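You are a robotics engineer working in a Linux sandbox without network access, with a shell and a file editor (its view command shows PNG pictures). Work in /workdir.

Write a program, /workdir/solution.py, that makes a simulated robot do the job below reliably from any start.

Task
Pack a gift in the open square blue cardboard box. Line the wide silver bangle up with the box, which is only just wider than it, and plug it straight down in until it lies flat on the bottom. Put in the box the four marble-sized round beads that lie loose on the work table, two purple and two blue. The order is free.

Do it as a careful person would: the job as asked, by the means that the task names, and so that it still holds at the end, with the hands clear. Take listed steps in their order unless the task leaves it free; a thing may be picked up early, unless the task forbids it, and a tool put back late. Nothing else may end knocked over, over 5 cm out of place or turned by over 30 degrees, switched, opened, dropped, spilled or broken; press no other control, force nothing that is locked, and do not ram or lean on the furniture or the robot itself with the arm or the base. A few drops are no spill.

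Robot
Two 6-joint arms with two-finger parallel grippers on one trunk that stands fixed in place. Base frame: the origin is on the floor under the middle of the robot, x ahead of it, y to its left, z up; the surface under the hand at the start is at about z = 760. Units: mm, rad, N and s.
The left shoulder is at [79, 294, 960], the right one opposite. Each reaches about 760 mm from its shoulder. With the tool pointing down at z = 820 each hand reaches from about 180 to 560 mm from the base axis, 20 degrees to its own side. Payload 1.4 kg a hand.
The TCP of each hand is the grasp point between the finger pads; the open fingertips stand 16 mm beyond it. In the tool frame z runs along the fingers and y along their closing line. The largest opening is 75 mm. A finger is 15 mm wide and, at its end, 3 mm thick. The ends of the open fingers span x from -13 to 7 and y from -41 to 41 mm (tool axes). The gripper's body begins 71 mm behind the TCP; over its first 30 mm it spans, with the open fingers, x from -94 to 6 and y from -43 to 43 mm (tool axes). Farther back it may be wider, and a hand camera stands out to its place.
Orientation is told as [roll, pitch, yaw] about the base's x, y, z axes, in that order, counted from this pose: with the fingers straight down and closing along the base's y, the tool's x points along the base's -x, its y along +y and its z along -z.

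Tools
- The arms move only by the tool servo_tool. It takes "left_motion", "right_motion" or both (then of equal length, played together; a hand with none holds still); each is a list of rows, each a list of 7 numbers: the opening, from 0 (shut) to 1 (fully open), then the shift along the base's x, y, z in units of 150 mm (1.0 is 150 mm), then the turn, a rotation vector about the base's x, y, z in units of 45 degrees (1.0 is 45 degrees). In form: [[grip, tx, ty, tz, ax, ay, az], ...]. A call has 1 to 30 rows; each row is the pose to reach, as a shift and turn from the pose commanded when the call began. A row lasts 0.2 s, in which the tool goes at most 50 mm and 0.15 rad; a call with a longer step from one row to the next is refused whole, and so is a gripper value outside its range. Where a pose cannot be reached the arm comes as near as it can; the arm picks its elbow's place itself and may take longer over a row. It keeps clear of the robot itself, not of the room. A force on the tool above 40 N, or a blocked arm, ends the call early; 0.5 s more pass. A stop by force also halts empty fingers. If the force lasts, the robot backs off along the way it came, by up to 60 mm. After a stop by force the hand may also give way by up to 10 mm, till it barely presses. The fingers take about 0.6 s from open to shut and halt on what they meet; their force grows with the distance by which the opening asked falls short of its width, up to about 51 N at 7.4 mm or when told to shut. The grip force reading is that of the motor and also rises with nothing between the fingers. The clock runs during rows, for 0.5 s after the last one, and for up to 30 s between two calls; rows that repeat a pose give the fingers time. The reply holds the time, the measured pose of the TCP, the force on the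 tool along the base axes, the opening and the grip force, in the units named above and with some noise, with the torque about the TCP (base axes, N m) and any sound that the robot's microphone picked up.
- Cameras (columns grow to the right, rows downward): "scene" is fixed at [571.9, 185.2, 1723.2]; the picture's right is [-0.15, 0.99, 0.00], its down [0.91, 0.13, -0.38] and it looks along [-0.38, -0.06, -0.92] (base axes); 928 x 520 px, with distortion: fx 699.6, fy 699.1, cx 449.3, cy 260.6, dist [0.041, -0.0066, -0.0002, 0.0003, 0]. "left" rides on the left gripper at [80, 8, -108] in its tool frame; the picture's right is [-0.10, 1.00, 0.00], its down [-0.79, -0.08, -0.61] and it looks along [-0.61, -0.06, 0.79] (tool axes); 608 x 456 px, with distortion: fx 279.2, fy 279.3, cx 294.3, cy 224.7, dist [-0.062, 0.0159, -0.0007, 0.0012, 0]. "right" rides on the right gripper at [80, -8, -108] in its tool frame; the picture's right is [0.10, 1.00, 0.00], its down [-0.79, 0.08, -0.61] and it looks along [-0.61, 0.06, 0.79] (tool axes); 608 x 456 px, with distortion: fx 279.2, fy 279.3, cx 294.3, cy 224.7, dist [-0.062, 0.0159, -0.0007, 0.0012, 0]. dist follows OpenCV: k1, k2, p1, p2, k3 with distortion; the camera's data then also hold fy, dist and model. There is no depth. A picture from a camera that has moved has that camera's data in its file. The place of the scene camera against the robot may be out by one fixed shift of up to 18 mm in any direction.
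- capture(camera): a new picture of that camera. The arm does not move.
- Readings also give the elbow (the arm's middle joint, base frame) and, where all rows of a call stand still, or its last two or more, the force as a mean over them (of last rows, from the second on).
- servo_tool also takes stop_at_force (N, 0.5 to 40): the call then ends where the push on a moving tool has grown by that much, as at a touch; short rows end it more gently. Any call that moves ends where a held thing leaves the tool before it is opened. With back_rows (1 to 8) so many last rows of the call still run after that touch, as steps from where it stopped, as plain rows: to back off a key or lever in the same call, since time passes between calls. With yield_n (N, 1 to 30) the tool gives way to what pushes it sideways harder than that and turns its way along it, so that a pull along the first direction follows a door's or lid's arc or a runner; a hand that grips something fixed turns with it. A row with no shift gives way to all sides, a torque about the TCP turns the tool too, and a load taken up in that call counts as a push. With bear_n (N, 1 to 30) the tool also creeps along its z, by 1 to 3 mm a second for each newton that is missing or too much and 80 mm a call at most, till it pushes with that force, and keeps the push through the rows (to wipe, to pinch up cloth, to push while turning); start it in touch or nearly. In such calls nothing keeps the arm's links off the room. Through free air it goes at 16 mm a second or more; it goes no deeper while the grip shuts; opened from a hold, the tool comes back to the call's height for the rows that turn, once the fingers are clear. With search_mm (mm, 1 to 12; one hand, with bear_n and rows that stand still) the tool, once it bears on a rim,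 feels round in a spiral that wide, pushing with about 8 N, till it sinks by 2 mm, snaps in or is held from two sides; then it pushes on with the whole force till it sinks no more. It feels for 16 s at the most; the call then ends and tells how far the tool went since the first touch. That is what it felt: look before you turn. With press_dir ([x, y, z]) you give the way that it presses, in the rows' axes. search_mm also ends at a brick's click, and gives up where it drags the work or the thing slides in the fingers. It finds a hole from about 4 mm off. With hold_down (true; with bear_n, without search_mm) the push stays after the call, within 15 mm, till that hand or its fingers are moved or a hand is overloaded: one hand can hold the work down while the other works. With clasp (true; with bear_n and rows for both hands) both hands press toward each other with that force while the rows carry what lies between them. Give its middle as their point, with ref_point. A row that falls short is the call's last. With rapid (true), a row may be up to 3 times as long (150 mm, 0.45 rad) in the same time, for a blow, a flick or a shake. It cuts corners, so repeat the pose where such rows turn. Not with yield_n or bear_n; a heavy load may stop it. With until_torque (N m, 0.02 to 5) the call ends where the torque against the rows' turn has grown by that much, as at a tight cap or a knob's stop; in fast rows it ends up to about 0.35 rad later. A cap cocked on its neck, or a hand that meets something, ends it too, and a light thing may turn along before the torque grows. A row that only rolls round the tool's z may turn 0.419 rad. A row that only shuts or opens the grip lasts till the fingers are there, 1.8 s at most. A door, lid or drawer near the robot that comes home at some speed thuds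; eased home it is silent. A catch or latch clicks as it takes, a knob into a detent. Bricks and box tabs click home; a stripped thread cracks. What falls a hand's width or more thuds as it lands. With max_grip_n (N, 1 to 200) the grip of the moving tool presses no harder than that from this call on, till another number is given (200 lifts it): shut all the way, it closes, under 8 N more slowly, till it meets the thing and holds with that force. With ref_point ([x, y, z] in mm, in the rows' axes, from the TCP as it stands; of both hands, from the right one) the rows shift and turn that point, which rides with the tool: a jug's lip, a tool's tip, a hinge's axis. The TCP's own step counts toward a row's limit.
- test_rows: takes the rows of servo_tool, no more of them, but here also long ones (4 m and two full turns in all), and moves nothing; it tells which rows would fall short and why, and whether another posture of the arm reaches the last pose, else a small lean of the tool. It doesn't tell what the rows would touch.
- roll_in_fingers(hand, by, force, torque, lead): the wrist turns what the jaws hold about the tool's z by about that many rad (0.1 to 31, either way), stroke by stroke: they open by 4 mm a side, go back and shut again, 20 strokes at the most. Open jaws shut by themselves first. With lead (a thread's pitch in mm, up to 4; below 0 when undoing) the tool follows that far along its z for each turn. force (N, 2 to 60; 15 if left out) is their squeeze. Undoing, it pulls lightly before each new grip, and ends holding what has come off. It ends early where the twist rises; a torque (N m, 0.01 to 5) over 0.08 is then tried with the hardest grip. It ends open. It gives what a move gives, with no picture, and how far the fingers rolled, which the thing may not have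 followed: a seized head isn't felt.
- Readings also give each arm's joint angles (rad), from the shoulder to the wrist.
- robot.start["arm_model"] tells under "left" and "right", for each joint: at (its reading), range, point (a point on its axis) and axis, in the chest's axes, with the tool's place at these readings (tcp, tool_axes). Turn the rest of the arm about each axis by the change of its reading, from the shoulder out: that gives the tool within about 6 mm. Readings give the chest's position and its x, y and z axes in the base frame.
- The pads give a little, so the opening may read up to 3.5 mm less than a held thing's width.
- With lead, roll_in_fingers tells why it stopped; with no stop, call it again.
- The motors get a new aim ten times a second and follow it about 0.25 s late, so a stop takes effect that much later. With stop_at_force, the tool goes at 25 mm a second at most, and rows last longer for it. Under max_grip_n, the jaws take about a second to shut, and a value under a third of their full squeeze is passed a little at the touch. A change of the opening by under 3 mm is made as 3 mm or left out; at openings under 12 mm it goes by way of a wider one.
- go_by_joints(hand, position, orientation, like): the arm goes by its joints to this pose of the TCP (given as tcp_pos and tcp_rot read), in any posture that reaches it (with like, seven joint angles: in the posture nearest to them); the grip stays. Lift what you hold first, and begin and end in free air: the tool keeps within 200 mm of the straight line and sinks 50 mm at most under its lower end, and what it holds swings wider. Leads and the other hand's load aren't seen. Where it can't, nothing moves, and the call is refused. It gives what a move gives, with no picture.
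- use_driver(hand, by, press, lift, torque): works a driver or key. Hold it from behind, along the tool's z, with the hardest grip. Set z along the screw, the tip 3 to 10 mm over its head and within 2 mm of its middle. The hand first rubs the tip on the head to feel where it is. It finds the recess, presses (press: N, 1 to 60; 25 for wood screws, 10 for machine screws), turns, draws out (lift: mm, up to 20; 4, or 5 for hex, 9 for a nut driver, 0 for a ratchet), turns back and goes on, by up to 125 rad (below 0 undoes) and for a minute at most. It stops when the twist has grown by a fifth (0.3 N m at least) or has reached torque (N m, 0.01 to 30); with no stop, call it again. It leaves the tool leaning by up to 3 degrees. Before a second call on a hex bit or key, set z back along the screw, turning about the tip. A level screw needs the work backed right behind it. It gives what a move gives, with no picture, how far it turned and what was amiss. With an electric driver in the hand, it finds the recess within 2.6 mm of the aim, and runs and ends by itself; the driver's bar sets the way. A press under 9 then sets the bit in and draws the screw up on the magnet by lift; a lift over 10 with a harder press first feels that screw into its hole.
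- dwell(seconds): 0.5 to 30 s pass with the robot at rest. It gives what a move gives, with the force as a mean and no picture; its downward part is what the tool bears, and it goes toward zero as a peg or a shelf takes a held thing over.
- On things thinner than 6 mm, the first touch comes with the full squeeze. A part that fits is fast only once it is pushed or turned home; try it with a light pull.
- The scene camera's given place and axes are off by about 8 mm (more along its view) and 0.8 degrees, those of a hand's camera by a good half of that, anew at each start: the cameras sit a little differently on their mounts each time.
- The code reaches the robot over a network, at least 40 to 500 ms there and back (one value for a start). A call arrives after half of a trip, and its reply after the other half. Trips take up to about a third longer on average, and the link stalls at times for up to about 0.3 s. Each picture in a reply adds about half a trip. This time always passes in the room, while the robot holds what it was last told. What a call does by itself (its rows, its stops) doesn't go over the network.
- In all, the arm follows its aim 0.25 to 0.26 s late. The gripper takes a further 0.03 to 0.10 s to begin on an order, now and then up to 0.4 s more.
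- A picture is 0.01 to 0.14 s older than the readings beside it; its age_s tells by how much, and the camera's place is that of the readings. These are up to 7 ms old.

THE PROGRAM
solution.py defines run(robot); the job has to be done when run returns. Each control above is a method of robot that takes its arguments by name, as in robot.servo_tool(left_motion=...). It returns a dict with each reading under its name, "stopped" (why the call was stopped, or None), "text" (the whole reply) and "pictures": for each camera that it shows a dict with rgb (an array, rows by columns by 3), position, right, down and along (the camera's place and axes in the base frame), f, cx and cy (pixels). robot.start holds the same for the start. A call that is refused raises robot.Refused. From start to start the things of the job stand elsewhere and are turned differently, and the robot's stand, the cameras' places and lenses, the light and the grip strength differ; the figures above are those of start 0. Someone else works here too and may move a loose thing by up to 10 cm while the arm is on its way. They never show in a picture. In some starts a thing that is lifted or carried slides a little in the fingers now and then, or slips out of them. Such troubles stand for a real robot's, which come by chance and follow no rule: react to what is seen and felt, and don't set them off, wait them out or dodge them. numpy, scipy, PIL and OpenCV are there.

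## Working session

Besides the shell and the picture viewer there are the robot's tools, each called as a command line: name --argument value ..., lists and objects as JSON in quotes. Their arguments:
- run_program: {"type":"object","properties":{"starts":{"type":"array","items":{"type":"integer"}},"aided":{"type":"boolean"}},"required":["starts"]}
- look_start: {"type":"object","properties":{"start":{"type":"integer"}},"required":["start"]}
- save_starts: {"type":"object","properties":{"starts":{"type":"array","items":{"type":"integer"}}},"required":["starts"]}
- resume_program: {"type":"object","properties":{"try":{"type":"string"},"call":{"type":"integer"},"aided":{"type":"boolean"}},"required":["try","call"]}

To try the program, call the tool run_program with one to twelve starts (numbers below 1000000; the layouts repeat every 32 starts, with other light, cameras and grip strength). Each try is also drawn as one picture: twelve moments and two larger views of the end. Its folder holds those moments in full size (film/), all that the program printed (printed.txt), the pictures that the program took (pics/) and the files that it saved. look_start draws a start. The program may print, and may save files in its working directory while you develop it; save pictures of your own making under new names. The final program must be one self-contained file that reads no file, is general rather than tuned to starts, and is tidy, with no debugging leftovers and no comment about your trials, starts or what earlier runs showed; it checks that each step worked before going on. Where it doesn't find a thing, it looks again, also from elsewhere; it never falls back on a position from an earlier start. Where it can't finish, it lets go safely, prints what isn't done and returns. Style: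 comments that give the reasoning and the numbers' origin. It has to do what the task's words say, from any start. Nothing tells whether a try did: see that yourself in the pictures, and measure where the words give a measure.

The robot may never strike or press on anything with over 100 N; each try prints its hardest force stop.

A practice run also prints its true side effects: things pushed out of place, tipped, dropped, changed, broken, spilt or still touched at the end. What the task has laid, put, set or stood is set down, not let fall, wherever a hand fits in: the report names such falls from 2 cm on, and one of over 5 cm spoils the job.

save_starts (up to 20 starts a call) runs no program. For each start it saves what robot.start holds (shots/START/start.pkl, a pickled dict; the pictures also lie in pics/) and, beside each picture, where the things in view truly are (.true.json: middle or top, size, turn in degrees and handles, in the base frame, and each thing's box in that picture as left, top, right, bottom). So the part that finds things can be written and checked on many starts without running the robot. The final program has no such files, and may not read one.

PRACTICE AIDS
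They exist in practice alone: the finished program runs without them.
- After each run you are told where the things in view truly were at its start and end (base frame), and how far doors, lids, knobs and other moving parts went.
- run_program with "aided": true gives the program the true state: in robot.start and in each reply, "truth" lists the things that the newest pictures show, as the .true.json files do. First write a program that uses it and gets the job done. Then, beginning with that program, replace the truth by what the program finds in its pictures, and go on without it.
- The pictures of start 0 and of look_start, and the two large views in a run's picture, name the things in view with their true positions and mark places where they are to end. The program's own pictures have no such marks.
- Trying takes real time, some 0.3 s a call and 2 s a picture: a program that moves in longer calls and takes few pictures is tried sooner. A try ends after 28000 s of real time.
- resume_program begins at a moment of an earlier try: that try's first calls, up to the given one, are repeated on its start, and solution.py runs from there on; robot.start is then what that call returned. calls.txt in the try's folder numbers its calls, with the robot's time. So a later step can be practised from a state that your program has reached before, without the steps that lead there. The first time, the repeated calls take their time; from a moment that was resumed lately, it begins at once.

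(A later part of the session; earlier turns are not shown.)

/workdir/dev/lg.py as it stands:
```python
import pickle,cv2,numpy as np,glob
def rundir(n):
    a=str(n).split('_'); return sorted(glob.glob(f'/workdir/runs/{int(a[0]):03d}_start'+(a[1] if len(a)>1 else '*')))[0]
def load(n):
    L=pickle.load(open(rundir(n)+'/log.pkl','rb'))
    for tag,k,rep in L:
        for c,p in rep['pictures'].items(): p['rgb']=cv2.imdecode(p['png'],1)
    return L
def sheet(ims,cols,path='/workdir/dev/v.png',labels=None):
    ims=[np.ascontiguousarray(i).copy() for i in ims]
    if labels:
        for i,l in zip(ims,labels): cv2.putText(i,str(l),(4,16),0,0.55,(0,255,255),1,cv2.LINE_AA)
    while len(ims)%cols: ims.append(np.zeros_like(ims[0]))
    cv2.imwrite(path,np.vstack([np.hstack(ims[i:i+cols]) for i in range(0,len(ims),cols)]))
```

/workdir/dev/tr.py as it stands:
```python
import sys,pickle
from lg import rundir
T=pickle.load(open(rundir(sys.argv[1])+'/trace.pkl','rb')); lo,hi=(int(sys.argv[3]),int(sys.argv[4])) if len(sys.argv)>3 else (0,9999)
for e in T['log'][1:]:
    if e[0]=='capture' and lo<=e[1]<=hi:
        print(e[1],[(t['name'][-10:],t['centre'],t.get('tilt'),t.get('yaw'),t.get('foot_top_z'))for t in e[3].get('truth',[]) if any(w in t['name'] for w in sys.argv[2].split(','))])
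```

```bash
cd /workdir; grep -n "" runs/010_start0/trace.txt | cut -d: -f2- | sed -n 1,175p | cut -c1-215
```

```text
[1] t=4 l to [240. 515. 950.] rpy [ 0.  0. 50.] d [-93.8 304.2 -27.4] err [-1.9 -2.7 -3.1] [-0.4  0.4  0.1] F [-2.5, -4.6, -1.5] w 75.0  
[2] t=9 r to [ 240. -515.  950.] rpy [  0.   0. -50.] d [ -27.  -462.6  -26.8] err [ 0.6  1.  -1.1] [0.3 0.2 0.1] F [-3.7, 5.2, -2.2] w 75.0  
[3] capture scene
     find_box Box [299.3  85.7 756.7] yaw 22.3 lean [ 0.1 -0.2] 0.87 (0.1s)
     find_bangle Ring [433.8 146.2 770.5] lean [-0.1 -0.2] 0.71 (0.3s)
     find_beads Bead [275.6 -23.7 768. ] [277.3 -22.6 773.4] 0.90 | Bead [308.9 424.1 768. ] [307.4 425.5 762.6] 0.83 | Bead [425.1 -41.6 768. ] [422.  -46.4 748.2] 0.96 | Bead [ 456.2 -203.6  768. ] [ 453.9 -211.5 
[4] test every row is in reach
[5] t=11 l opening 75 -> 75.0 force 0.0 moved [-0.  -0.1  0. ] F [-1.8, -2.8, -1.5]  
[6] t=16 l to [299.3  85.7 846.7] rpy [  0.  -15.  -41.9] d [  61.2 -426.5 -100.2] err [-0.4  3.1  1.4] [-0.2  0.4 -0.3] F [-0.8, 1.1, 1.1] w 75.0  
[7] capture left
     find_box Box [293.5  95.3 758.8] yaw 24.3 lean [ 1.9 -0.8] 0.98 (0.1s)
[8] t=17 l opening 75 -> 75.0 force 0.0 moved [-0.1 -0.4 -0. ] F [-1.5, 1.4, -0.3]  
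[9] t=18 l to [296.4  94.  848.6] rpy [  0.  -15.  -41.1] d [-2.4  5.6  0.5] err [0.7 0.4 0.5] [-0.3 -0.1  0.1] F [0.3, -2.2, -0.1] w 75.0  
[10] capture left
     fit_box Box [297.3  94.7 758.8] yaw 24.4 lean [-0.  0.] 0.99 (0.1s)
[11] test every row is in reach
[12] t=20 l to [429.3 156.2 833.9] rpy [  0.  -15.  -21.3] d [132.2  61.8 -15.2] err [2.2 1.  1.4] [ 0.1 -0.3  0.3] F [-6.0, 1.1, 0.0] w 75.0  
[13] capture left
     find_bangle Ring [435.5 154.2 775.6] lean [-1.8 -0.1] 0.68 (0.3s)
[14] t=23 l opening 30 -> 29.6 force 0.0 moved [ 1.4 -0.1  0.1] F [0.3, -0.5, 1.1]  
[15] t=24 l to [432.9 155.2 803.9] rpy [  0.  -15.  -21.3] d [  0.   -1.9 -31.5] err [-0.5  0.8  0.8] [-0.  -0.3 -0.1] F [0.4, 0.1, 2.0] w 29.6  
[16] capture left
     find_bangle None (0.2s)
## the bangle isn't under the hand any more
[17] t=26 l to [432.4 156.  820.6] rpy [  0.1 -15.3 -21.4] d [ 0.   0.  15.9] err [-0.7  0.3  0.3] [-0.2 -0.2 -0.3] F [2.2, -1.2, -2.3] w 29.6  
[18] t=30 l to [240. 515. 950.] rpy [ 0.  0. 50.] d [-191.7  358.7  129.1] err [0.  0.2 0. ] [0.4 0.4 0.2] F [-2.6, -4.3, -2.0] w 29.6  
[19] capture scene
     find_box Box [299.4  85.8 757.2] yaw 22.4 lean [ 0.1 -0.2] 0.86 (0.0s)
     find_bangle Ring [433.8 146.2 770.5] lean [-0.1 -0.2] 0.74 (0.3s)
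     find_beads Bead [275.6 -23.7 768. ] [277.5 -22.4 774. ] 0.90 | Bead [308.9 424.1 768. ] [307.3 425.6 762.4] 0.85 | Bead [425.1 -41.6 768. ] [422.  -46.5 747.7] 0.96 | Bead [ 456.1 -203.7  768. ] [ 453.  -214.  
[20] test every row is in reach
[21] t=32 l opening 75 -> 75.0 force 0.2 moved [-0.1  0.9 -0.1] F [-1.2, -2.5, -1.3]  
[22] t=36 l to [299.4  85.8 847.2] rpy [  0.  -15.  -41.8] d [  59.5 -430.3 -102.7] err [-2.1 -0.4 -0.3] [-0.3  0.4  0.2] F [-3.3, 3.4, 0.3] w 75.0  
[23] capture left
     fit_box Box [296.3  94.1 758.7] yaw 24.2 lean [-0.3  0. ] 0.99 (0.1s)
[24] test every row is in reach
[25] t=39 l to [427.8 155.6 833.3] rpy [  0.  -15.  -21.4] d [130.5  70.2 -13.6] err [ 2.5  3.4 -0.4] [ 0.2 -0.1 -0.3] F [-5.7, 1.3, -0.1] w 75.0  
[26] t=40 l to [427.8 155.6 833.3] rpy [  0.  -15.  -21.4] d [-2.5 -3.4  0.4] err [-1.4 -0.6  0.7] [ 0.1 -0.1  0.1] F [6.0, -2.3, -0.9] w 75.0  
[27] capture left
     find_bangle Ring [435.1 152.5 775.6] lean [-1.9  0.3] 0.71 (0.3s)
[28] t=41 l opening 30 -> 30.4 force 0.0 moved [-0.5 -0.2 -0.3] F [2.3, 0.3, -1.2]  
[29] t=43 l to [432.5 153.5 803.9] rpy [  0.  -15.  -21.4] d [  6.6  -1.3 -29.8] err [-2.   0.  -0.6] [ 0.   0.4 -0.1] F [-0.6, 0.0, 1.0] w 30.4  
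[30] t=44 l to [432.5 153.5 803.9] rpy [  0.  -15.  -21.4] d [ 2.  -0.   0.6] err [ 2.9 -1.1  1.5] [-0.1 -0.5  0.3] F [1.6, -1.6, 0.1] w 30.4  
[31] t=46 l to [432.5 153.5 803.9] rpy [  0.  -15.  -21.4] d [-2.9  1.1 -1.5] err [-3.6  0.8 -2.8] [ 0.1  0.6 -0.2] F [-2.9, 0.4, 1.0] w 30.4  
[32] t=47 l to [432.5 153.5 803.9] rpy [  0.  -15.  -21.4] d [ 3.6 -0.8  2.8] err [ 1.5 -0.7  2.3] [ 0.1 -0.2  0.2] F [-2.7, 1.4, -2.2] w 30.4  
[33] capture left
     find_bangle None (0.3s)
## the bangle isn't under the hand any more
[34] t=48 l to [434.  152.8 820.6] rpy [  0.2 -15.2 -21.3] d [ 0.   0.  14.4] err [ 3.  -1.6  2.3] [-0.4 -0.7  0.2] F [-4.6, 2.5, -2.5] w 30.4  
[35] t=52 l to [240. 515. 950.] rpy [ 0.  0. 50.] d [-197.   363.8  127.1] err [ 1.2 -1.2 -0.2] [-0.2 -0.  -0.2] F [-3.0, -5.7, -2.1] w 30.4  
[36] capture scene
     find_box Box [299.4  85.9 756.8] yaw 22.2 lean [ 0.1 -0.2] 0.87 (0.1s)
     find_bangle Ring [433.8 146.2 770.4] lean [-0.1 -0.2] 0.72 (0.3s)
     find_beads Bead [275.7 -23.7 768. ] [277.7 -22.3 774.7] 0.88 | Bead [308.8 424.2 768. ] [305.3 427.4 755.2] 0.81 | Bead [425.1 -41.6 768. ] [422.3 -46.  749.6] 0.96 | Bead [ 456.2 -203.6  768. ] [ 453.4 -212.9 
[37] test every row is in reach
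[38] t=54 l opening 75 -> 74.5 force 0.1 moved [0.2 0.3 0.1] F [-0.3, -0.9, -0.7]  
[39] t=58 l to [299.4  85.9 846.8] rpy [  0.  -15.  -41.8] d [  58.  -428.2 -103.1] err [-2.  -0.3 -1.2] [0.  0.3 0.3] F [-2.7, 3.1, -0.2] w 74.5  
[40] capture left
     fit_box Box [296.   93.8 758.9] yaw 24.1 lean [0.2 0. ] 0.99 (0.1s)
[41] test every row is in reach
[42] t=61 l to [428.2 155.1 833.8] rpy [  0.  -15.  -21.5] d [130.8  69.5 -11.8] err [0.9 0.9 0.8] [ 0.2 -0.4 -0.2] F [-5.0, 0.9, -0.1] w 74.5  
[43] capture left
     find_bangle Ring [435.4 154.2 775.6] lean [-2. -0.] 0.69 (0.3s)
[44] t=62 l opening 30 -> 29.8 force 0.1 moved [ 0.  -0.1  0.1] F [-3.9, 0.8, -0.1]  
[45] t=64 l to [432.9 155.2 803.9] rpy [  0.  -15.  -21.5] d [  3.8  -0.7 -30.8] err [-1.1  0.4  1.2] [ 0.2  0.2 -0. ] F [0.5, -0.4, 2.1] w 29.8  
[46] capture left
     find_bangle Ring [435.7 154.9 773.8] lean [-0.7 -0.7] 0.53 (0.3s)
     fit_rim Ring [435.  154.9 774.5] lean [-0.2 -0.8] 0.52 (0.1s)
[47] t=67 l to [432.5 155.9 780.8] rpy [  0.  -15.  -21.5] d [  0.7   0.3 -24.3] err [-1.1 -0.2 -0. ] [ 0.3  0.2 -0. ] F [-0.9, -0.4, 2.7] w 29.8  
[48] capture left
     fit_rim Ring [435.6 155.2 774.4] lean [-0.4 -0.7] 0.38 (0.0s)
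[49] t=73 l opening 75 -> 51.2 force 0.2 moved [ 0.3 -0.2 -0.1] F [2.4, -1.1, 1.9]  
[50] t=74 l to [431.7 155.5 820.7] rpy [  0.  -15.  -21.5] d [ 0.  0. 40.] err [-1.8  0.9 -3.4] [ 0.3  0.8 -0.1] F [2.9, -2.6, -4.0] w 51.2  
[51] capture left
     fit_rim Ring [432.3 155.4 811.9] lean [-0.6 -1.3] 0.58 (0.0s)
[52] t=78 l to [294.4  95.6 822.4] rpy [ -1.4 -14.1 -40.8] d [-135.5  -60.8    5.1] err [-1.2  1.2 -1.4] [ 0.2 -0.  -0.3] F [4.1, -3.4, -0.7] w 51.2  
[53] capture left
     fit_rim Ring [294.1  96.1 816.6] lean [ 1.3 -0.3] 0.32 (0.0s)
     fit_box Box [296.5  94.3 759.2] yaw 24.2 lean [0.  0.3] 0.99 (0.1s)
[54] t=79 l to [295.5  95.3 812.6] rpy [ -0.6 -15.2 -41. ] d [ 2.3 -1.5 -8.4] err [-3.2  2.1 -2.5] [0.5 0.5 0.2] F [2.9, -2.2, 0.1] w 51.2  
[55] t=80 l to [295.5  95.3 812.6] rpy [ -0.6 -15.2 -41. ] d [ 3.2 -2.1  2.5] err [ 3.2 -1.3  1.4] [-0.4 -0.3 -0.1] F [-0.1, 0.2, -3.2] w 51.2  
[56] t=81 l to [295.5  95.3 812.6] rpy [ -0.6 -15.2 -41. ] d [-3.2  1.3 -1.4] err [0.1 0.3 1.9] [-0.1  0.  -0.2] F [1.5, -1.4, -2.2] w 51.2  
[57] capture left
     fit_rim Ring [295.9  95.4 810.9] lean [ 0.7 -0.1] 0.38 (0.0s)
     fit_box Box [296.6  94.9 758.9] yaw 24.2 lean [0.  0.1] 0.99 (0.1s)
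[58] t=84 l to [296.4  95.3 795.4] rpy [ -0.6 -15.2 -41. ] d [  0.8  -0.3 -19.1] err [ 2.5 -4.4 11.1] [-1.  -0.6 -0.2] F [-1.0, 0.6, 0.4] w 51.2 stopped in row 7 (left hand): the force on the tool changed by as much
[59] capture left
     fit_rim Ring [299.2  90.5 803.3] lean [-0.4  2.2] 0.38 (0.0s)
     fit_box Box [297.4  94.1 763.5] yaw 24.4 lean [ 0.4 -1.8] 0.89 (0.1s)
[60] t=85 l to [298.9  90.9 816.5] rpy [ -0.6 -15.2 -41. ] d [ 0.  0. 10.] err [-2.4  4.4 -4.2] [0.8 0.7 0.2] F [-3.8, 5.1, -1.1] w 51.2  
[61] t=86 l to [298.9  90.9 816.5] rpy [ -0.6 -15.2 -41. ] d [ 2.4 -4.4  4.2] err [ 1.2 -1.1  1.9] [-0.2 -0.1  0.1] F [2.1, -0.9, -4.0] w 51.2  
[62] t=88 l to [297.4  93.  824.6] rpy [  0.5 -14.5 -41.3] d [-2.7  3.2  6.2] err [-0.1 -0.7  1.2] [-0.4 -0.3 -0. ] F [2.2, -0.7, -3.4] w 51.2  
[63] capture left
     fit_rim Ring [297.8  91.7 821.7] lean [0.8 0.5] 0.28 (0.0s)
     fit_box Box [296.2  95.6 759.2] yaw 24.1 lean [-0.1  1.4] 0.98 (0.1s)
[64] t=89 l to [295.6  97.8 812.4] rpy [  1.3 -15.2 -41.5] d [ -1.7   5.5 -13.4] err [-2.   0.6  0.5] [ 0.3  0.2 -0.3] F [3.1, -2.5, -1.9] w 51.2  
[65] capture left
     fit_rim Ring [294.   98.2 809.6] lean [-0.7 -0.5] 0.31 (0.1s)
     fit_box Box [297.1  98.7 758.9] yaw 24.3 lean [-0.2  0.1] 0.99 (0.1s)
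[66] t=91 l to [296.6  99.1 811.2] rpy [  0.6 -14.7 -41.3] d [ 3.   0.7 -1.7] err [-0.6  1.  -1.7] [ 0.7  0.2 -0.1] F [-4.6, 2.1, 0.6] w 51.2  
[67] capture left
     fit_rim Ring [296.3  99.8 806.4] lean [ 0.  -0.1] 0.38 (0.0s)
     fit_box Box [296.4  98.4 758.8] yaw 24.4 lean [0.3 0.1] 0.99 (0.1s)
[68] t=92 l to [296.3  98.8 810.9] rpy [  0.9 -14.1 -41.4] d [ 0.3 -1.3  1.4] err [ 0.1  1.3 -1.3] [0.4 0.4 0.3] F [-3.0, 2.3, -1.2] w 51.2  
[69] capture left
     fit_rim Ring [296.6  99.8 806.6] lean [0.6 0.3] 0.42 (0.0s)
     fit_box Box [296.4  98.4 758.9] yaw 24.3 lean [-0.  -0.1] 0.99 (0.1s)
[70] t=94 l to [296.2  98.6 810.9] rpy [  1.5 -13.8 -41.5] d [-0.2 -1.5  1.3] err [1.2 0.1 0.8] [-0.3  0.   0.1] F [0.6, -0.3, -2.8] w 51.2  
[71] capture left
     fit_rim Ring [297.7  98.4 808.7] lean [0.  0.2] 0.35 (0.0s)
     fit_box Box [296.3  97.4 759.1] yaw 24.1 lean [-0.1 -0.2] 0.97 (0.1s)
[72] t=95 l to [295.9  97.5 811.1] rpy [  1.4 -13.9 -41.5] d [-1.5 -1.2 -0.6] err [-1.  -0.6 -0.8] [ 0.5  0.  -0.1] F [-5.0, 3.7, -0.7] w 51.2  
[73] capture left
     fit_rim Ring [295.4  96.6 807.1] lean [-0.1 -0.4] 0.36 (0.0s)
     fit_box Box [296.1  97.7 758.7] yaw 24.3 lean [-0.2 -0. ] 0.98 (0.1s)
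[74] t=97 l to [295.4  98.  810.9] rpy [  1.5 -13.7 -41.5] d [0.5 1.1 0.6] err [-0.2 -0.7  0.4] [-0.1  0.1 -0.1] F [2.5, -2.8, -2.2] w 51.2  
[75] capture left
     fit_rim Ring [295.6  97.  808. ] lean [ 0.1 -0.4] 0.35 (0.0s)
     fit_box Box [296.4  98.  759. ] yaw 24.4 lean [0.2 0.2] 0.99 (0.1s)
[76] t=98 l to [296.2  98.4 811.3] rpy [  1.  -14.  -41.4] d [ 1.   1.1 -0. ] err [-0.4 -0.2  0.5] [-0.  -0.3 -0.1] F [1.9, -3.2, -2.5] w 51.2  
[77] capture left
     fit_rim Ring [296.2  97.9 808.6] lean [-0.3 -0.2] 0.33 (0.0s)
     fit_box Box [297.   98.5 758.9] yaw 24.4 lean [-0.3  0.1] 0.99 (0.1s)
[78] t=101 l to [296.4  98.9 795.2] rpy [  1.  -14.  -41.4] d [  0.6   0.7 -16.7] err [-1.6  1.6  3.8] [0.3 0.2 0. ] F [-0.8, 0.3, 5.6] w 51.2  
[79] capture left
     fit_rim Ring [295.2 100.1 795.7] lean [ 0.1 -0.1] 0.43 (0.0s)
     fit_box Box [296.3  98.7 758.4] yaw 24.4 lean [-0.1  0.1] 1.00 (0.1s)
[80] t=104 l to [295.8  99.2 744.7] rpy [  1.  -14.  -41.4] d [  1.   -1.3 -54.3] err [-3.2  2.7 41.9] [ 0.7  1.1 -0.1] F [0.2, -0.9, 1.2] w 51.2 stopped in row 10 (left hand): the force on the tool changed by as mu
[81] capture left
     fit_rim Ring [293.5 101.1 782.2] lean [ 0.5 -1.4] 0.57 (0.0s)
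     fit_box Box [294.  100.2 759.1] yaw 24.2 lean [-0.3 -0.3] 0.96 (0.1s)
[82] t=105 l opening 35 -> 35.3 force 0.0 moved [ 0.3  0.4 -1. ] F [1.5, -1.6, 0.5]  
[83] t=107 l to [292.9 102.3 822.1] rpy [  0.3 -13.1 -41.2] d [ 0.   0.  36.5] err [ 1.8 -0.9 -1.4] [-0.4 -0.5 -0.1] F [1.4, -2.5, -4.0] w 35.3  
[84] t=108 l opening 75 -> 75.0 force 0.0 moved [0.  0.2 1. ] F [-1.0, -0.6, -1.8]  
[85] t=109 l to [293.9 100.  849.1] rpy [  0.  -15.  -40.5] d [-0.8 -1.6 27.4] err [ 0.2 -0.8 -0.6] [-0.5 -0.5  0. ] F [-0.7, 1.6, -2.7] w 75.0  
[86] capture left
     fit_box Box [293.9  98.4 759. ] yaw 24.3 lean [ 0.4 -0. ] 0.97 (0.1s)
     fit_rim Ring [294.1  98.9 781. ] lean [0.7 0.9] 0.82 (0.0s)
[87] test every row is in reach
[88] t=113 l to [303.5 430.9 836.3] rpy [  0.  -15.   28.3] d [  9.4 331.7 -12.2] err [-0.2 -0.9 -2.4] [-0.2  0.   0.2] F [-3.7, -2.6, 0.0] w 75.0  
[89] capture left
     find_beads Bead [311.8 435.3 767. ] [317.  437.6 759.3] 0.88 (0.0s)
[90] t=114 l opening 34 -> 34.0 force 0.1 moved [ 0.1 -0.   0. ] F [-1.7, -1.4, -0.4]  
[91] t=116 l to [314.8 436.4 792.6] rpy [  0.  -15.   28.3] d [ 11.4   6.4 -41.3] err [-2.8 -0.8 -2.4] [-0.1  0.1 -0. ] F [-0.9, -2.1, 1.4] w 34.0  
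[92] t=118 l to [314.8 436.4 792.6] rpy [  0.  -15.   28.3] d [2.8 0.8 2.4] err [ 1.1  0.3 -1. ] [ 0.  -0.1 -0. ] F [-3.3, -2.1, 0.7] w 34.0  
[93] capture left
     find_beads Bead [318.1 436.8 759.3] [318.4 436.9 759. ] 0.71 (0.0s)
[94] t=119 l to [316.2 435.7 770.2] rpy [  0.  -15.   28.3] d [  0.3  -1.  -21.4] err [-0.2  0.5  6. ] [ 0.  -0.1  0.1] F [-2.1, -1.1, 10.2] w 33.8  
[95] t=120 l to [316.2 435.7 770.2] rpy [  0.  -15.   28.3] d [ 0.2 -0.5 -6. ] err [-0.2  0.4  5.7] [ 0.2 -0.   0.2] F [-2.4, -1.1, 13.0] w 34.0  
[96] t=121 l to [316.2 435.7 770.2] rpy [  0.  -15.   28.3] d [ 0.2 -0.4 -5.7] err [0.  0.2 5.5] [ 0.2 -0.   0.1] F [-4.5, -2.4, 19.9] w 34.0  
[97] t=122 l to [316.2 435.7 770.2] rpy [  0.  -15.   28.3] d [-0.  -0.2 -5.5] err [-0.4  1.   5.4] [ 0.2 -0.   0.2] F [-4.9, -3.2, 22.7] w 34.0  
[98] capture left
     find_beads Bead [318.5 437.1 759. ] [317.1 436.5 760.4] 0.48 (0.0s)
[99] t=124 l to [314.9 435.3 771.7] rpy [  0.  -15.   28.3] d [-0.9 -1.4 -3.9] err [1.  0.7 3.5] [ 0.1 -0.1  0. ] F [-5.2, -2.3, 25.0] w 34.0  
[100] t=125 l to [314.9 435.3 771.7] rpy [  0.  -15.   28.3] d [-1.  -0.7 -3.5] err [0.8 1.  3.5] [ 0.1 -0.1  0.1] F [-6.7, -3.9, 26.7] w 34.0  
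[101] t=126 l to [314.9 435.3 771.7] rpy [  0.  -15.   28.3] d [-0.8 -1.  -3.5] err [1.1 0.5 3.4] [ 0.1 -0.1  0. ] F [-6.1, -3.1, 27.5] w 34.0  
[102] t=127 l to [314.9 435.3 771.7] rpy [  0.  -15.   28.3] d [-1.1 -0.5 -3.4] err [0.9 1.6 3.5] [ 0.1 -0.1  0.2] F [-6.0, -3.7, 26.8] w 34.0  
[103] capture left
     find_beads Bead [316.8 436.3 760.4] [319.1 437.2 758.1] 0.52 (0.0s)
[104] t=128 l to [316.9 436.  769.3] rpy [  0.  -15.   28.3] d [ 1.1 -0.9 -5.9] err [-2.2 -0.8  3.7] [-0.2  0.6  0. ] F [-6.5, -2.7, 30.0] w 34.0  
[105] t=130 l to [316.9 436.  769.3] rpy [  0.  -15.   28.3] d [ 2.2  0.8 -3.7] err [-2.3 -0.7  3.1] [-0.4  0.8  0. ] F [-7.4, -2.8, 32.5] w 34.0  
[106] t=131 l to [316.9 436.  769.3] rpy [  0.  -15.   28.3] d [ 2.3  0.7 -3.1] err [-2.2 -0.7  3.1] [-0.3  0.7  0. ] F [-4.3, -1.2, 35.4] w 34.0  
[107] t=132 l to [316.9 436.  769.3] rpy [  0.  -15.   28.3] d [ 2.2  0.7 -3.1] err [-2.2 -0.8  3. ] [-0.4  0.8 -0.1] F [-9.0, -3.8, 34.3] w 34.0  
[108] capture left
     find_beads Bead [315.3 436.3 758.1] [334.3 444.6 738. ] 0.46 (0.0s)
## the fingers don't get round the bead
[109] t=134 l to [314.7 435.2 813.1] rpy [  0.1 -14.1  28.2] d [ 0.   0.  40.8] err [  4.6   0.5 -24.8] [ 0.5 -1.3 -0.1] F [-0.3, 0.3, -3.0] w 34.0  
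[110] t=135 l to [314.7 435.2 813.1] rpy [  0.1 -14.1  28.2] d [-4.6 -0.5 24.8] err [ 0.5  0.1 -5.1] [ 0.1 -0.4 -0.2] F [-2.7, -2.7, -1.7] w 34.0  
[111] t=137 l to [240. 515. 950.] rpy [ 0.  0. 50.] d [-75.2  79.7 142. ] err [-1.7 -0.3 -3.3] [-0.5  0.6 -0. ] F [-2.3, -2.6, -1.1] w 34.0  
[112] capture scene
     find_box Box [298.3  90.2 761.8] yaw 21.8 lean [ 0.1 -0.2] 0.82 (0.0s)
     find_beads Bead [275.7 -23.7 768. ] [277.5 -22.4 774. ] 0.90 | Bead [308.8 424.1 768. ] [305.5 427.1 756.2] 0.83 | Bead [425.1 -41.6 768. ] [422.1 -46.2 748.7] 0.96 | Bead [ 456.2 -203.6  768. ] [ 454.1 -210.7 
[113] test every row is in reach
[114] t=139 l opening 75 -> 75.0 force 0.1 moved [-0.4 -0.   0. ] F [-2.3, -2.1, -1.3]  
[115] t=143 l to [298.3  90.2 851.8] rpy [  0.  -15.  -41.4] d [  60.4 -424.5  -94.9] err [-2.2 -0.8 -1.5] [-0.2  0.6 -0. ] F [0.5, 1.5, 0.4] w 75.0  
```

```bash
cd /workdir; sed -n 176,290p runs/010_start0/trace.txt | cut -c1-175; cd dev; python3 tr.py 10 bangle,gift 40 90; python3 show.py 10 16 57 59 79 81 86 -n 3
```

```text
[116] capture left
     fit_box Box [293.8  98.3 758.7] yaw 24.2 lean [ 0.  -0.2] 0.99 (0.1s)
[117] test every row is in reach
[118] t=147 l to [302.1 430.7 831.2] rpy [ -0.  -15.   28.4] d [  6.  341.3 -19.1] err [-0.7  0.5 -1.4] [0.2 0.2 0.1] F [-3.1, -3.4, 0.2] w 75.0  
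[119] capture left
     find_beads Bead [312.4 436.1 766.7] [318.5 438.8 758.2] 0.96 (0.0s)
[120] t=149 l opening 34 -> 33.6 force 0.0 moved [-0.  -0.2 -0.1] F [-1.0, -1.3, 0.2]  
[121] t=151 l to [316.3 437.6 791.5] rpy [ -0.  -15.   28.4] d [ 14.9   6.6 -38.3] err [-0.9 -1.7 -2.2] [-0.3  0.3 -0.2] F [-3.0, -2.1, 1.1] w 33.6  
[122] t=152 l to [316.3 437.6 791.5] rpy [ -0.  -15.   28.4] d [0.9 1.7 2.2] err [-0.2 -0.1 -0.6] [-0.2  0.3  0.2] F [-0.9, -0.1, -3.0] w 33.6  
[123] capture left
     find_beads Bead [320.1 437.7 758.2] [323.1 438.9 754.7] 0.50 (0.0s)
[124] t=154 l to [320.9 437.7 765.9] rpy [ -0.  -15.   28.4] d [  4.8   0.2 -25. ] err [-4.7 -1.  10. ] [-0.2  0.8  0.1] F [-5.6, -1.7, 13.3] w 33.6  
[125] t=155 l to [320.9 437.7 765.9] rpy [ -0.  -15.   28.4] d [  4.7   1.  -10. ] err [-4.3 -1.1  9.7] [-0.4  0.9  0.1] F [-5.8, -0.4, 23.2] w 33.6  
[126] t=156 l to [320.9 437.7 765.9] rpy [ -0.  -15.   28.4] d [ 4.3  1.1 -9.7] err [-5.  -1.4  8.1] [-0.5  1.3  0.1] F [-8.7, -1.1, 29.7] w 33.6  
[127] t=158 l to [320.9 437.7 765.9] rpy [ -0.  -15.   28.4] d [ 5.   1.4 -8.1] err [-13.2  -5.2  10.3] [-1.5  3.4 -0. ] F [-0.8, -0.5, 5.0] w 33.6 stopped in row 2 (left hand
## the left arm was stopped: stopped in row 2 (left hand): the force on the tool passed its limit at 42 N (the readings are from after the stop); the commanded pose is now the
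[128] t=159 l to [307.7 432.5 809.7] rpy [  0.3 -11.3  28.3] d [ 0.   0.  33.5] err [ 7.9  4.1 -3.8] [ 1. -2.  0.] F [0.4, 0.8, -2.1] w 33.6  
[129] t=160 l to [307.7 432.5 809.7] rpy [  0.3 -11.3  28.3] d [-7.9 -4.1  3.8] err [ 1.1  1.1 -0.3] [ 0.1 -0.3  0.1] F [0.6, -0.4, -2.3] w 33.6  
[130] t=162 l to [240. 515. 950.] rpy [ 0.  0. 50.] d [-68.8  81.4 140.6] err [-0.1 -1.  -3.6] [ 0.  -0.2 -0.2] F [-2.7, -3.4, -1.2] w 33.6  
[131] capture scene
     find_box Box [297.9  90.1 760.5] yaw 22.0 lean [ 0.1 -0.1] 0.82 (0.0s)
     find_beads Bead [275.7 -23.7 768. ] [277.3 -22.6 773.2] 0.88 | Bead [308.8 424.1 768. ] [307.  425.9 761.2] 0.83 | Bead [425.1 -41.6 768. ] [422.3 -45.9 749.9] 0.96 | Bea
[132] test every row is in reach
[133] t=164 l opening 75 -> 75.0 force 0.1 moved [-0.4  0.5  0.5] F [-2.5, -4.9, -2.0]  
[134] t=168 l to [297.9  90.1 850.5] rpy [  0.  -15.  -41.4] d [  58.4 -424.4  -96.4] err [ 0.  -1.5 -1.7] [0.  0.2 0.3] F [-3.3, 3.2, -0.4] w 75.0  
[135] capture left
     fit_box Box [293.7  98.1 758.7] yaw 24.1 lean [-0.2  0.1] 0.99 (0.1s)
[136] test every row is in reach
[137] t=172 l to [302.2 431.1 832.4] rpy [  0.  -15.   28.5] d [  4.3 342.5 -16.4] err [ 0.3  2.5 -0.7] [ 0.4  0.1 -0. ] F [-2.5, -3.3, 0.0] w 75.0  
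[138] capture left
     find_beads Bead [312.5 435.4 766.7] [317.2 437.3 760. ] 0.94 (0.0s)
[139] t=174 l opening 34 -> 34.0 force 0.1 moved [-0.   0.1  0.1] F [-1.1, -1.8, -0.1]  
[140] t=176 l to [315.  436.1 793.3] rpy [  0.  -15.   28.5] d [ 12.5   2.4 -38.5] err [-0.4 -1.6 -1.4] [-0.2 -0.  -0.3] F [0.0, 0.9, 1.7] w 34.0  
[141] t=177 l to [315.  436.1 793.3] rpy [  0.  -15.   28.5] d [0.4 1.6 1.4] err [-0.6  0.1 -0.5] [-0.   0.2  0. ] F [-0.7, -1.9, -1.8] w 34.0  
[142] capture left
     find_beads Bead [317.2 437.7 760. ] [316.7 437.5 760.7] 0.56 (0.0s)
[143] t=178 l to [314.5 436.3 771.9] rpy [  0.  -15.   28.5] d [  0.1   0.1 -20.9] err [-0.9 -0.7  4.2] [-0.3  0.1  0.3] F [-0.1, -1.5, 10.0] w 34.0  
[144] t=179 l to [314.5 436.3 771.9] rpy [  0.  -15.   28.5] d [ 0.9  0.7 -4.2] err [-0.8 -1.1  4. ] [-0.2  0.1  0.1] F [-0.8, -2.2, 11.0] w 34.0  
[145] t=180 l to [314.5 436.3 771.9] rpy [  0.  -15.   28.5] d [ 0.8  1.1 -4. ] err [-1.  -0.7  3.8] [0.  0.2 0.2] F [-3.3, -3.6, 14.1] w 34.0  
[146] t=181 l to [314.5 436.3 771.9] rpy [  0.  -15.   28.5] d [ 1.   0.7 -3.8] err [-0.7 -1.2  3.8] [-0.1  0.1  0. ] F [-1.8, -1.6, 14.0] w 34.0  
[147] capture left
     find_beads Bead [316.8 436.4 760.7] [318.2 437.  759.2] 0.50 (0.0s)
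[148] t=183 l to [316.  435.8 770.5] rpy [  0.  -15.   28.5] d [ 2.2  0.7 -5.2] err [-1.3 -0.6  5.2] [-0.4  1.   0. ] F [-2.7, -1.6, 17.4] w 34.0  
[149] t=184 l to [316.  435.8 770.5] rpy [  0.  -15.   28.5] d [ 1.3  0.6 -5.2] err [-2.  -0.3  4.9] [-0.2  0.6  0. ] F [-3.6, -3.0, 26.1] w 34.0  
[150] t=185 l to [316.  435.8 770.5] rpy [  0.  -15.   28.5] d [ 2.   0.3 -4.9] err [-1.5 -1.   4.5] [ 0.1  0.  -0.1] F [-4.9, -1.5, 30.8] w 34.0  
[151] t=186 l to [316.  435.8 770.5] rpy [  0.  -15.   28.5] d [ 1.5  1.  -4.5] err [-2.9  0.1  3.2] [-0.4  0.8  0.2] F [-9.5, -5.2, 32.0] w 34.0  
[152] capture left
     find_beads Bead [315.4 437.  759.2] [317.3 437.8 757.2] 0.46 (0.0s)
[153] t=188 l to [315.1 436.6 768.4] rpy [  0.  -15.   28.5] d [ 2.   0.7 -5.3] err [-2.2 -2.4  4. ] [-0.6  0.9 -0.2] F [-5.5, -2.2, 36.9] w 34.0  
[154] t=189 l to [315.1 436.6 768.4] rpy [  0.  -15.   28.5] d [ 2.2  2.4 -4. ] err [-9.6 -6.5  7.9] [-1.4  2.7  0.2] F [0.0, -1.1, 4.9] w 34.0 stopped in row 2 (left hand): t
## the left arm was stopped: stopped in row 2 (left hand): the force on the tool passed its limit at 44 N (the readings are from after the stop); the commanded pose is now the
[155] t=191 l to [305.5 430.1 812.2] rpy [  0.1 -12.   28.6] d [ 0.   0.  35.9] err [ 7.7  4.4 -4.2] [ 0.9 -1.7  0. ] F [-2.0, -0.9, -2.9] w 34.0  
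[156] t=192 l to [305.5 430.1 812.2] rpy [  0.1 -12.   28.6] d [-7.7 -4.4  4.2] err [4.1 2.1 1. ] [ 0.6 -0.9 -0.3] F [2.1, 1.4, -2.0] w 34.0  
[157] t=194 l to [240. 515. 950.] rpy [ 0.  0. 50.] d [-69.6  82.8 136.8] err [-1.5 -0.7 -3. ] [-0.5  0.2  0.2] F [-1.8, -3.3, -1.0] w 34.0  
[158] capture scene
     find_box Box [297.7  90.1 760. ] yaw 22.1 lean [ 0.1 -0.2] 0.84 (0.0s)
     find_beads Bead [275.7 -23.7 768. ] [279.1 -21.4 778.8] 0.92 | Bead [308.8 424.2 768. ] [307.  425.8 761.4] 0.83 | Bead [425.1 -41.6 768. ] [422.1 -46.2 748.8] 0.96 | Bea
[159] test every row is in reach
[160] t=196 l opening 75 -> 75.0 force 0.1 moved [0.2 0.4 0.1] F [-0.5, -0.9, 0.3]  
[161] t=200 l to [297.7  90.1 850. ] rpy [  0.  -15.  -41.5] d [  59.  -424.6  -97.1] err [-3.6 -1.  -1.8] [0.3 0.5 0.3] F [-0.8, 3.5, 0.4] w 75.0  
[162] t=201 l to [297.7  90.1 850. ] rpy [  0.  -15.  -41.5] d [3.6 1.  1.8] err [ 1.5 -1.4  1.5] [-0.3 -0.3 -0.5] F [0.8, -0.5, -1.0] w 75.0  
[163] capture left
     fit_box Box [294.5  98.8 758.6] yaw 24.4 lean [0.1 0.1] 0.97 (0.1s)
[164] test every row is in reach
[165] t=205 l to [303.5 431.9 832.8] rpy [ -0.  -15.   28.5] d [  4.3 343.2 -18.7] err [ 0.8 -0.5 -1.3] [-0.1  0.2  0.1] F [-2.9, -2.9, 0.5] w 75.0  
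[166] capture left
     find_beads Bead [311.9 435.6 766.6] [317.9 438.2 757.8] 0.88 (0.0s)
[167] t=206 l opening 34 -> 33.6 force 0.0 moved [0.7 0.6 0.5] F [-1.7, -1.8, 1.5]  
[168] t=208 l to [315.7 437.  791.1] rpy [ -0.  -15.   28.5] d [ 10.7   5.  -40.9] err [-1.9 -1.4 -1.8] [-0.4  0.5 -0.4] F [0.0, 0.4, 2.7] w 33.6  
[169] t=209 l to [315.7 437.  791.1] rpy [ -0.  -15.   28.5] d [1.9 1.4 1.8] err [2.3 2.3 2. ] [ 0.4 -0.4  0.4] F [2.1, 0.7, -1.7] w 33.6  
[170] t=210 l to [315.7 437.  791.1] rpy [ -0.  -15.   28.5] d [-2.3 -2.3 -2. ] err [-2.2 -2.1 -1.8] [-0.2  0.4 -0.3] F [-1.6, -0.2, 1.7] w 33.6  
[171] t=212 l to [315.7 437.  791.1] rpy [ -0.  -15.   28.5] d [2.2 2.1 1.8] err [0.6 0.8 1.4] [ 0.1 -0.2  0.2] F [1.0, -0.4, -0.6] w 33.6  
[172] capture left
     find_beads Bead [319.1 437.7 757.8] [318.3 437.4 758.8] 0.65 (0.0s)
[173] t=213 l to [316.1 436.2 770.1] rpy [ -0.  -15.   28.5] d [ -0.2  -1.6 -22.4] err [-1.1 -0.2  5.9] [ 0.2  0.  -0.2] F [-2.5, -0.3, 9.5] w 33.6  
[174] t=214 l to [316.1 436.2 770.1] rpy [ -0.  -15.   28.5] d [ 1.1  0.2 -5.9] err [-1.3  0.5  5.6] [-0.   0.3 -0. ] F [-5.7, -3.0, 15.2] w 33.6  
[175] t=216 l to [316.1 436.2 770.1] rpy [ -0.  -15.   28.5] d [ 1.3 -0.5 -5.6] err [-0.7 -0.3  5.6] [ 0.   0.4 -0.1] F [-5.2, -0.1, 20.3] w 33.6  
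[176] t=217 l to [316.1 436.2 770.1] rpy [ -0.  -15.   28.5] d [ 0.7  0.3 -5.6] err [-0.9  0.2  5.4] [ 0.   0.4 -0.1] F [-6.2, -3.8, 24.2] w 33.6  
[177] capture left
     find_beads Bead [319.  436.9 758.8] [318.2 436.5 759.6] 0.69 (0.0s)
[178] t=218 l to [316.  435.3 770.9] rpy [ -0.  -15.   28.5] d [ 0.8 -1.1 -4.6] err [-0.6  0.7  4.5] [-0.   0.3 -0.2] F [-6.0, -0.8, 27.5] w 33.6  
[179] t=219 l to [316.  435.3 770.9] rpy [ -0.  -15.   28.5] d [ 0.6 -0.7 -4.5] err [-0.6  0.6  4.3] [ 0.   0.4 -0.1] F [-5.0, 1.2, 31.5] w 33.6  
[180] t=220 l to [316.  435.3 770.9] rpy [ -0.  -15.   28.5] d [ 0.6 -0.6 -4.3] err [-2.1 -0.5  1.4] [-0.3  0.8 -0.2] F [-6.1, -1.6, 33.4] w 33.6  
[181] t=221 l to [316.  435.3 770.9] rpy [ -0.  -15.   28.5] d [ 2.1  0.5 -1.4] err [-2.1 -0.6  1.4] [-0.3  0.8 -0.1] F [-8.6, -2.0, 33.5] w 33.6  
[182] capture left
     find_beads Bead [313.5 433.4 759.6] [315.5 434.2 757.6] 0.54 (0.0s)
[183] t=223 l to [313.3 433.  768.8] rpy [ -0.  -15.   28.5] d [-0.6 -1.7 -3.5] err [1.1 2.  4.8] [ 0.4 -0.5 -0.2] F [-6.0, 0.0, 32.8] w 33.6  
[184] t=224 l to [313.3 433.  768.8] rpy [ -0.  -15.   28.5] d [-1.1 -2.  -4.8] err [-5.3 -0.1  7.3] [-0.2  1.2 -0.5] F [-0.5, 0.2, 6.7] w 33.6 stopped in row 2 (left hand): t
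## the left arm was stopped: stopped in row 2 (left hand): the force on the tool passed its limit at 46 N (the readings are from after the stop); the commanded pose is now the
[185] t=226 l to [308.  432.9 812.6] rpy [  0.4 -13.8  27.9] d [ 0.   0.  36.5] err [ 5.7  2.9 -4.2] [ 0.7 -1.4  0.1] F [0.4, 0.6, -2.6] w 33.6  
[186] t=227 l to [308.  432.9 812.6] rpy [  0.4 -13.8  27.9] d [-5.7 -2.9  4.2] err [2.2 1.1 0.6] [ 0.2 -0.4  0.1] F [0.9, -0.1, -4.4] w 33.6  
[187] t=229 l to [240. 515. 950.] rpy [ 0.  0. 50.] d [-70.2  81.  136.8] err [-0.  -2.7 -3.1] [-0.4  0.1  0.3] F [-2.6, -5.2, -2.3] w 33.6  
[188] capture scene
     find_box Box [297.9  90.1 760.8] yaw 21.9 lean [ 0.1 -0.2] 0.81 (0.1s)
     find_beads Bead [275.7 -23.7 768. ] [277.6 -22.4 774.2] 0.90 | Bead [308.8 424.1 768. ] [305.3 427.3 755.3] 0.83 | Bead [425.1 -41.6 768. ] [422.3 -45.9 750. ] 0.96 | Bea
[189] test every row is in reach
[190] t=231 l opening 75 -> 75.0 force 0.2 moved [-0.5  1.1  0.3] F [-0.2, -0.9, -0.2]  
[191] t=235 l to [297.9  90.1 850.8] rpy [  0.  -15.  -41.4] d [  58.4 -423.3  -96.4] err [-1.8  2.2 -1.3] [-0.4  0.1  0.3] F [-2.2, 3.2, 0.1] w 75.0  
[192] capture left
     fit_box Box [293.9  98.7 758.7] yaw 24.2 lean [-0.  -0.1] 0.97 (0.1s)
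[193] test every row is in reach
[194] t=239 l to [302.5 431.3 832.1] rpy [  0.  -15.   28.5] d [  6.4 339.  -17.4] err [-1.6  0.1  0.6] [0.1 0.2 0.4] F [-1.8, -2.7, -1.2] w 75.0  
[195] capture left
     find_beads Bead [312.5 435.7 766.6] [317.2 437.8 759.9] 0.81 (0.0s)
[196] t=240 l opening 34 -> 33.6 force 0.0 moved [-0. -0. -0.] F [-1.3, -1.2, -0.5]  
[197] t=242 l to [315.  436.6 793.2] rpy [  0.  -15.   28.5] d [ 14.1   5.2 -39.5] err [-0.3 -0.3  0.3] [-0.2  0.2 -0.3] F [-5.4, -2.2, 1.7] w 33.6  
[198] capture left
     find_beads Bead [318.4 435.9 759.9] [319.7 436.4 758.4] 0.58 (0.0s)
[199] t=244 l to [317.5 435.2 769.6] rpy [  0.  -15.   28.5] d [  2.8  -1.1 -23.9] err [-2.4 -0.   6.7] [-0.1  0.4 -0.1] F [-2.9, -0.5, 8.3] w 33.6  
[200] t=245 l to [317.5 435.2 769.6] rpy [  0.  -15.   28.5] d [ 2.4  0.  -6.7] err [-2.2 -0.3  6.4] [-0.   0.4 -0.1] F [-5.8, -1.0, 15.5] w 33.6  
[201] t=246 l to [317.5 435.2 769.6] rpy [  0.  -15.   28.5] d [ 2.2  0.3 -6.4] err [-2.1 -0.3  6.2] [-0.1  0.4 -0.1] F [-6.8, -0.6, 21.6] w 33.6  
[202] t=247 l to [317.5 435.2 769.6] rpy [  0.  -15.   28.5] d [ 2.1  0.3 -6.2] err [-1.9 -0.3  5.9] [-0.1  0.5 -0.1] F [-7.1, -1.2, 24.1] w 33.6  
[203] capture left
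     find_beads  (0.0s)
## a bead isn't where it was seen
40 [('ver bangle', [436.0, 153.0, 769.0], 0, 56.0, [760.0, 778.0]), ('gift box', [299.0, 93.0, 773.0], 0, -158.0, [760.0, 786.0])]
43 [('ver bangle', [436.0, 153.0, 769.0], 0, 56.0, [760.0, 778.0]), ('gift box', [299.0, 93.0, 773.0], 0, -158.0, [760.0, 786.0])]
46 [('ver bangle', [436.0, 153.0, 769.0], 0, 56.0, [760.0, 778.0]), ('gift box', [299.0, 93.0, 773.0], 0, -158.0, [760.0, 786.0])]
48 [('ver bangle', [436.0, 153.0, 769.0], 0, 56.0, [760.0, 778.0]), ('gift box', [299.0, 93.0, 773.0], 0, -158.0, [760.0, 786.0])]
51 [('ver bangle', [433.0, 153.0, 806.0], 1, 56.0, [796.0, 815.0]), ('gift box', [299.0, 93.0, 773.0], 0, -158.0, [760.0, 786.0])]
53 [('ver bangle', [297.0, 92.0, 808.0], 2, 37.0, [798.0, 818.0]), ('gift box', [299.0, 93.0, 773.0], 0, -158.0, [760.0, 786.0])]
57 [('ver bangle', [299.0, 91.0, 802.0], 1, 37.0, [792.0, 812.0]), ('gift box', [299.0, 93.0, 773.0], 0, -158.0, [760.0, 786.0])]
59 [('ver bangle', [303.0, 86.0, 794.0], 2, 37.0, [783.0, 805.0]), ('gift box', [300.0, 92.0, 777.0], 6, -158.0, [760.0, 794.0])]
63 [('ver bangle', [301.0, 88.0, 813.0], 1, 37.0, [803.0, 823.0]), ('gift box', [298.0, 96.0, 773.0], 0, -158.0, [760.0, 786.0])]
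65 [('ver bangle', [297.0, 93.0, 800.0], 1, 36.0, [790.0, 810.0]), ('gift box', [298.0, 96.0, 773.0], 0, -158.0, [760.0, 786.0])]
67 [('ver bangle', [299.0, 95.0, 797.0], 1, 36.0, [787.0, 807.0]), ('gift box', [298.0, 96.0, 773.0], 0, -158.0, [760.0, 786.0])]
69 [('ver bangle', [300.0, 95.0, 797.0], 1, 37.0, [787.0, 807.0]), ('gift box', [298.0, 96.0, 773.0], 0, -158.0, [760.0, 786.0])]
71 [('ver bangle', [301.0, 95.0, 799.0], 1, 37.0, [789.0, 809.0]), ('gift box', [298.0, 96.0, 773.0], 0, -158.0, [760.0, 786.0])]
73 [('ver bangle', [299.0, 93.0, 798.0], 2, 36.0, [787.0, 808.0]), ('gift box', [298.0, 96.0, 773.0], 0, -158.0, [760.0, 786.0])]
75 [('ver bangle', [299.0, 93.0, 798.0], 2, 36.0, [788.0, 809.0]), ('gift box', [298.0, 96.0, 773.0], 0, -158.0, [760.0, 786.0])]
77 [('ver bangle', [299.0, 93.0, 799.0], 1, 36.0, [789.0, 809.0]), ('gift box', [298.0, 96.0, 773.0], 0, -158.0, [760.0, 786.0])]
79 [('ver bangle', [299.0, 96.0, 787.0], 1, 37.0, [777.0, 797.0]), ('gift box', [298.0, 96.0, 773.0], 0, -158.0, [760.0, 786.0])]
81 [('ver bangle', [297.0, 97.0, 774.0], 1, 37.0, [764.0, 784.0]), ('gift box', [297.0, 97.0, 773.0], 1, -158.0, [760.0, 787.0])]
86 [('ver bangle', [297.0, 97.0, 773.0], 0, 37.0, [764.0, 782.0]), ('gift box', [297.0, 97.0, 773.0], 0, -158.0, [760.0, 786.0])]
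89 [('ver bangle', [297.0, 97.0, 773.0], 0, 37.0, [764.0, 782.0]), ('gift box', [297.0, 97.0, 773.0], 0, -158.0, [760.0, 786.0])]
```

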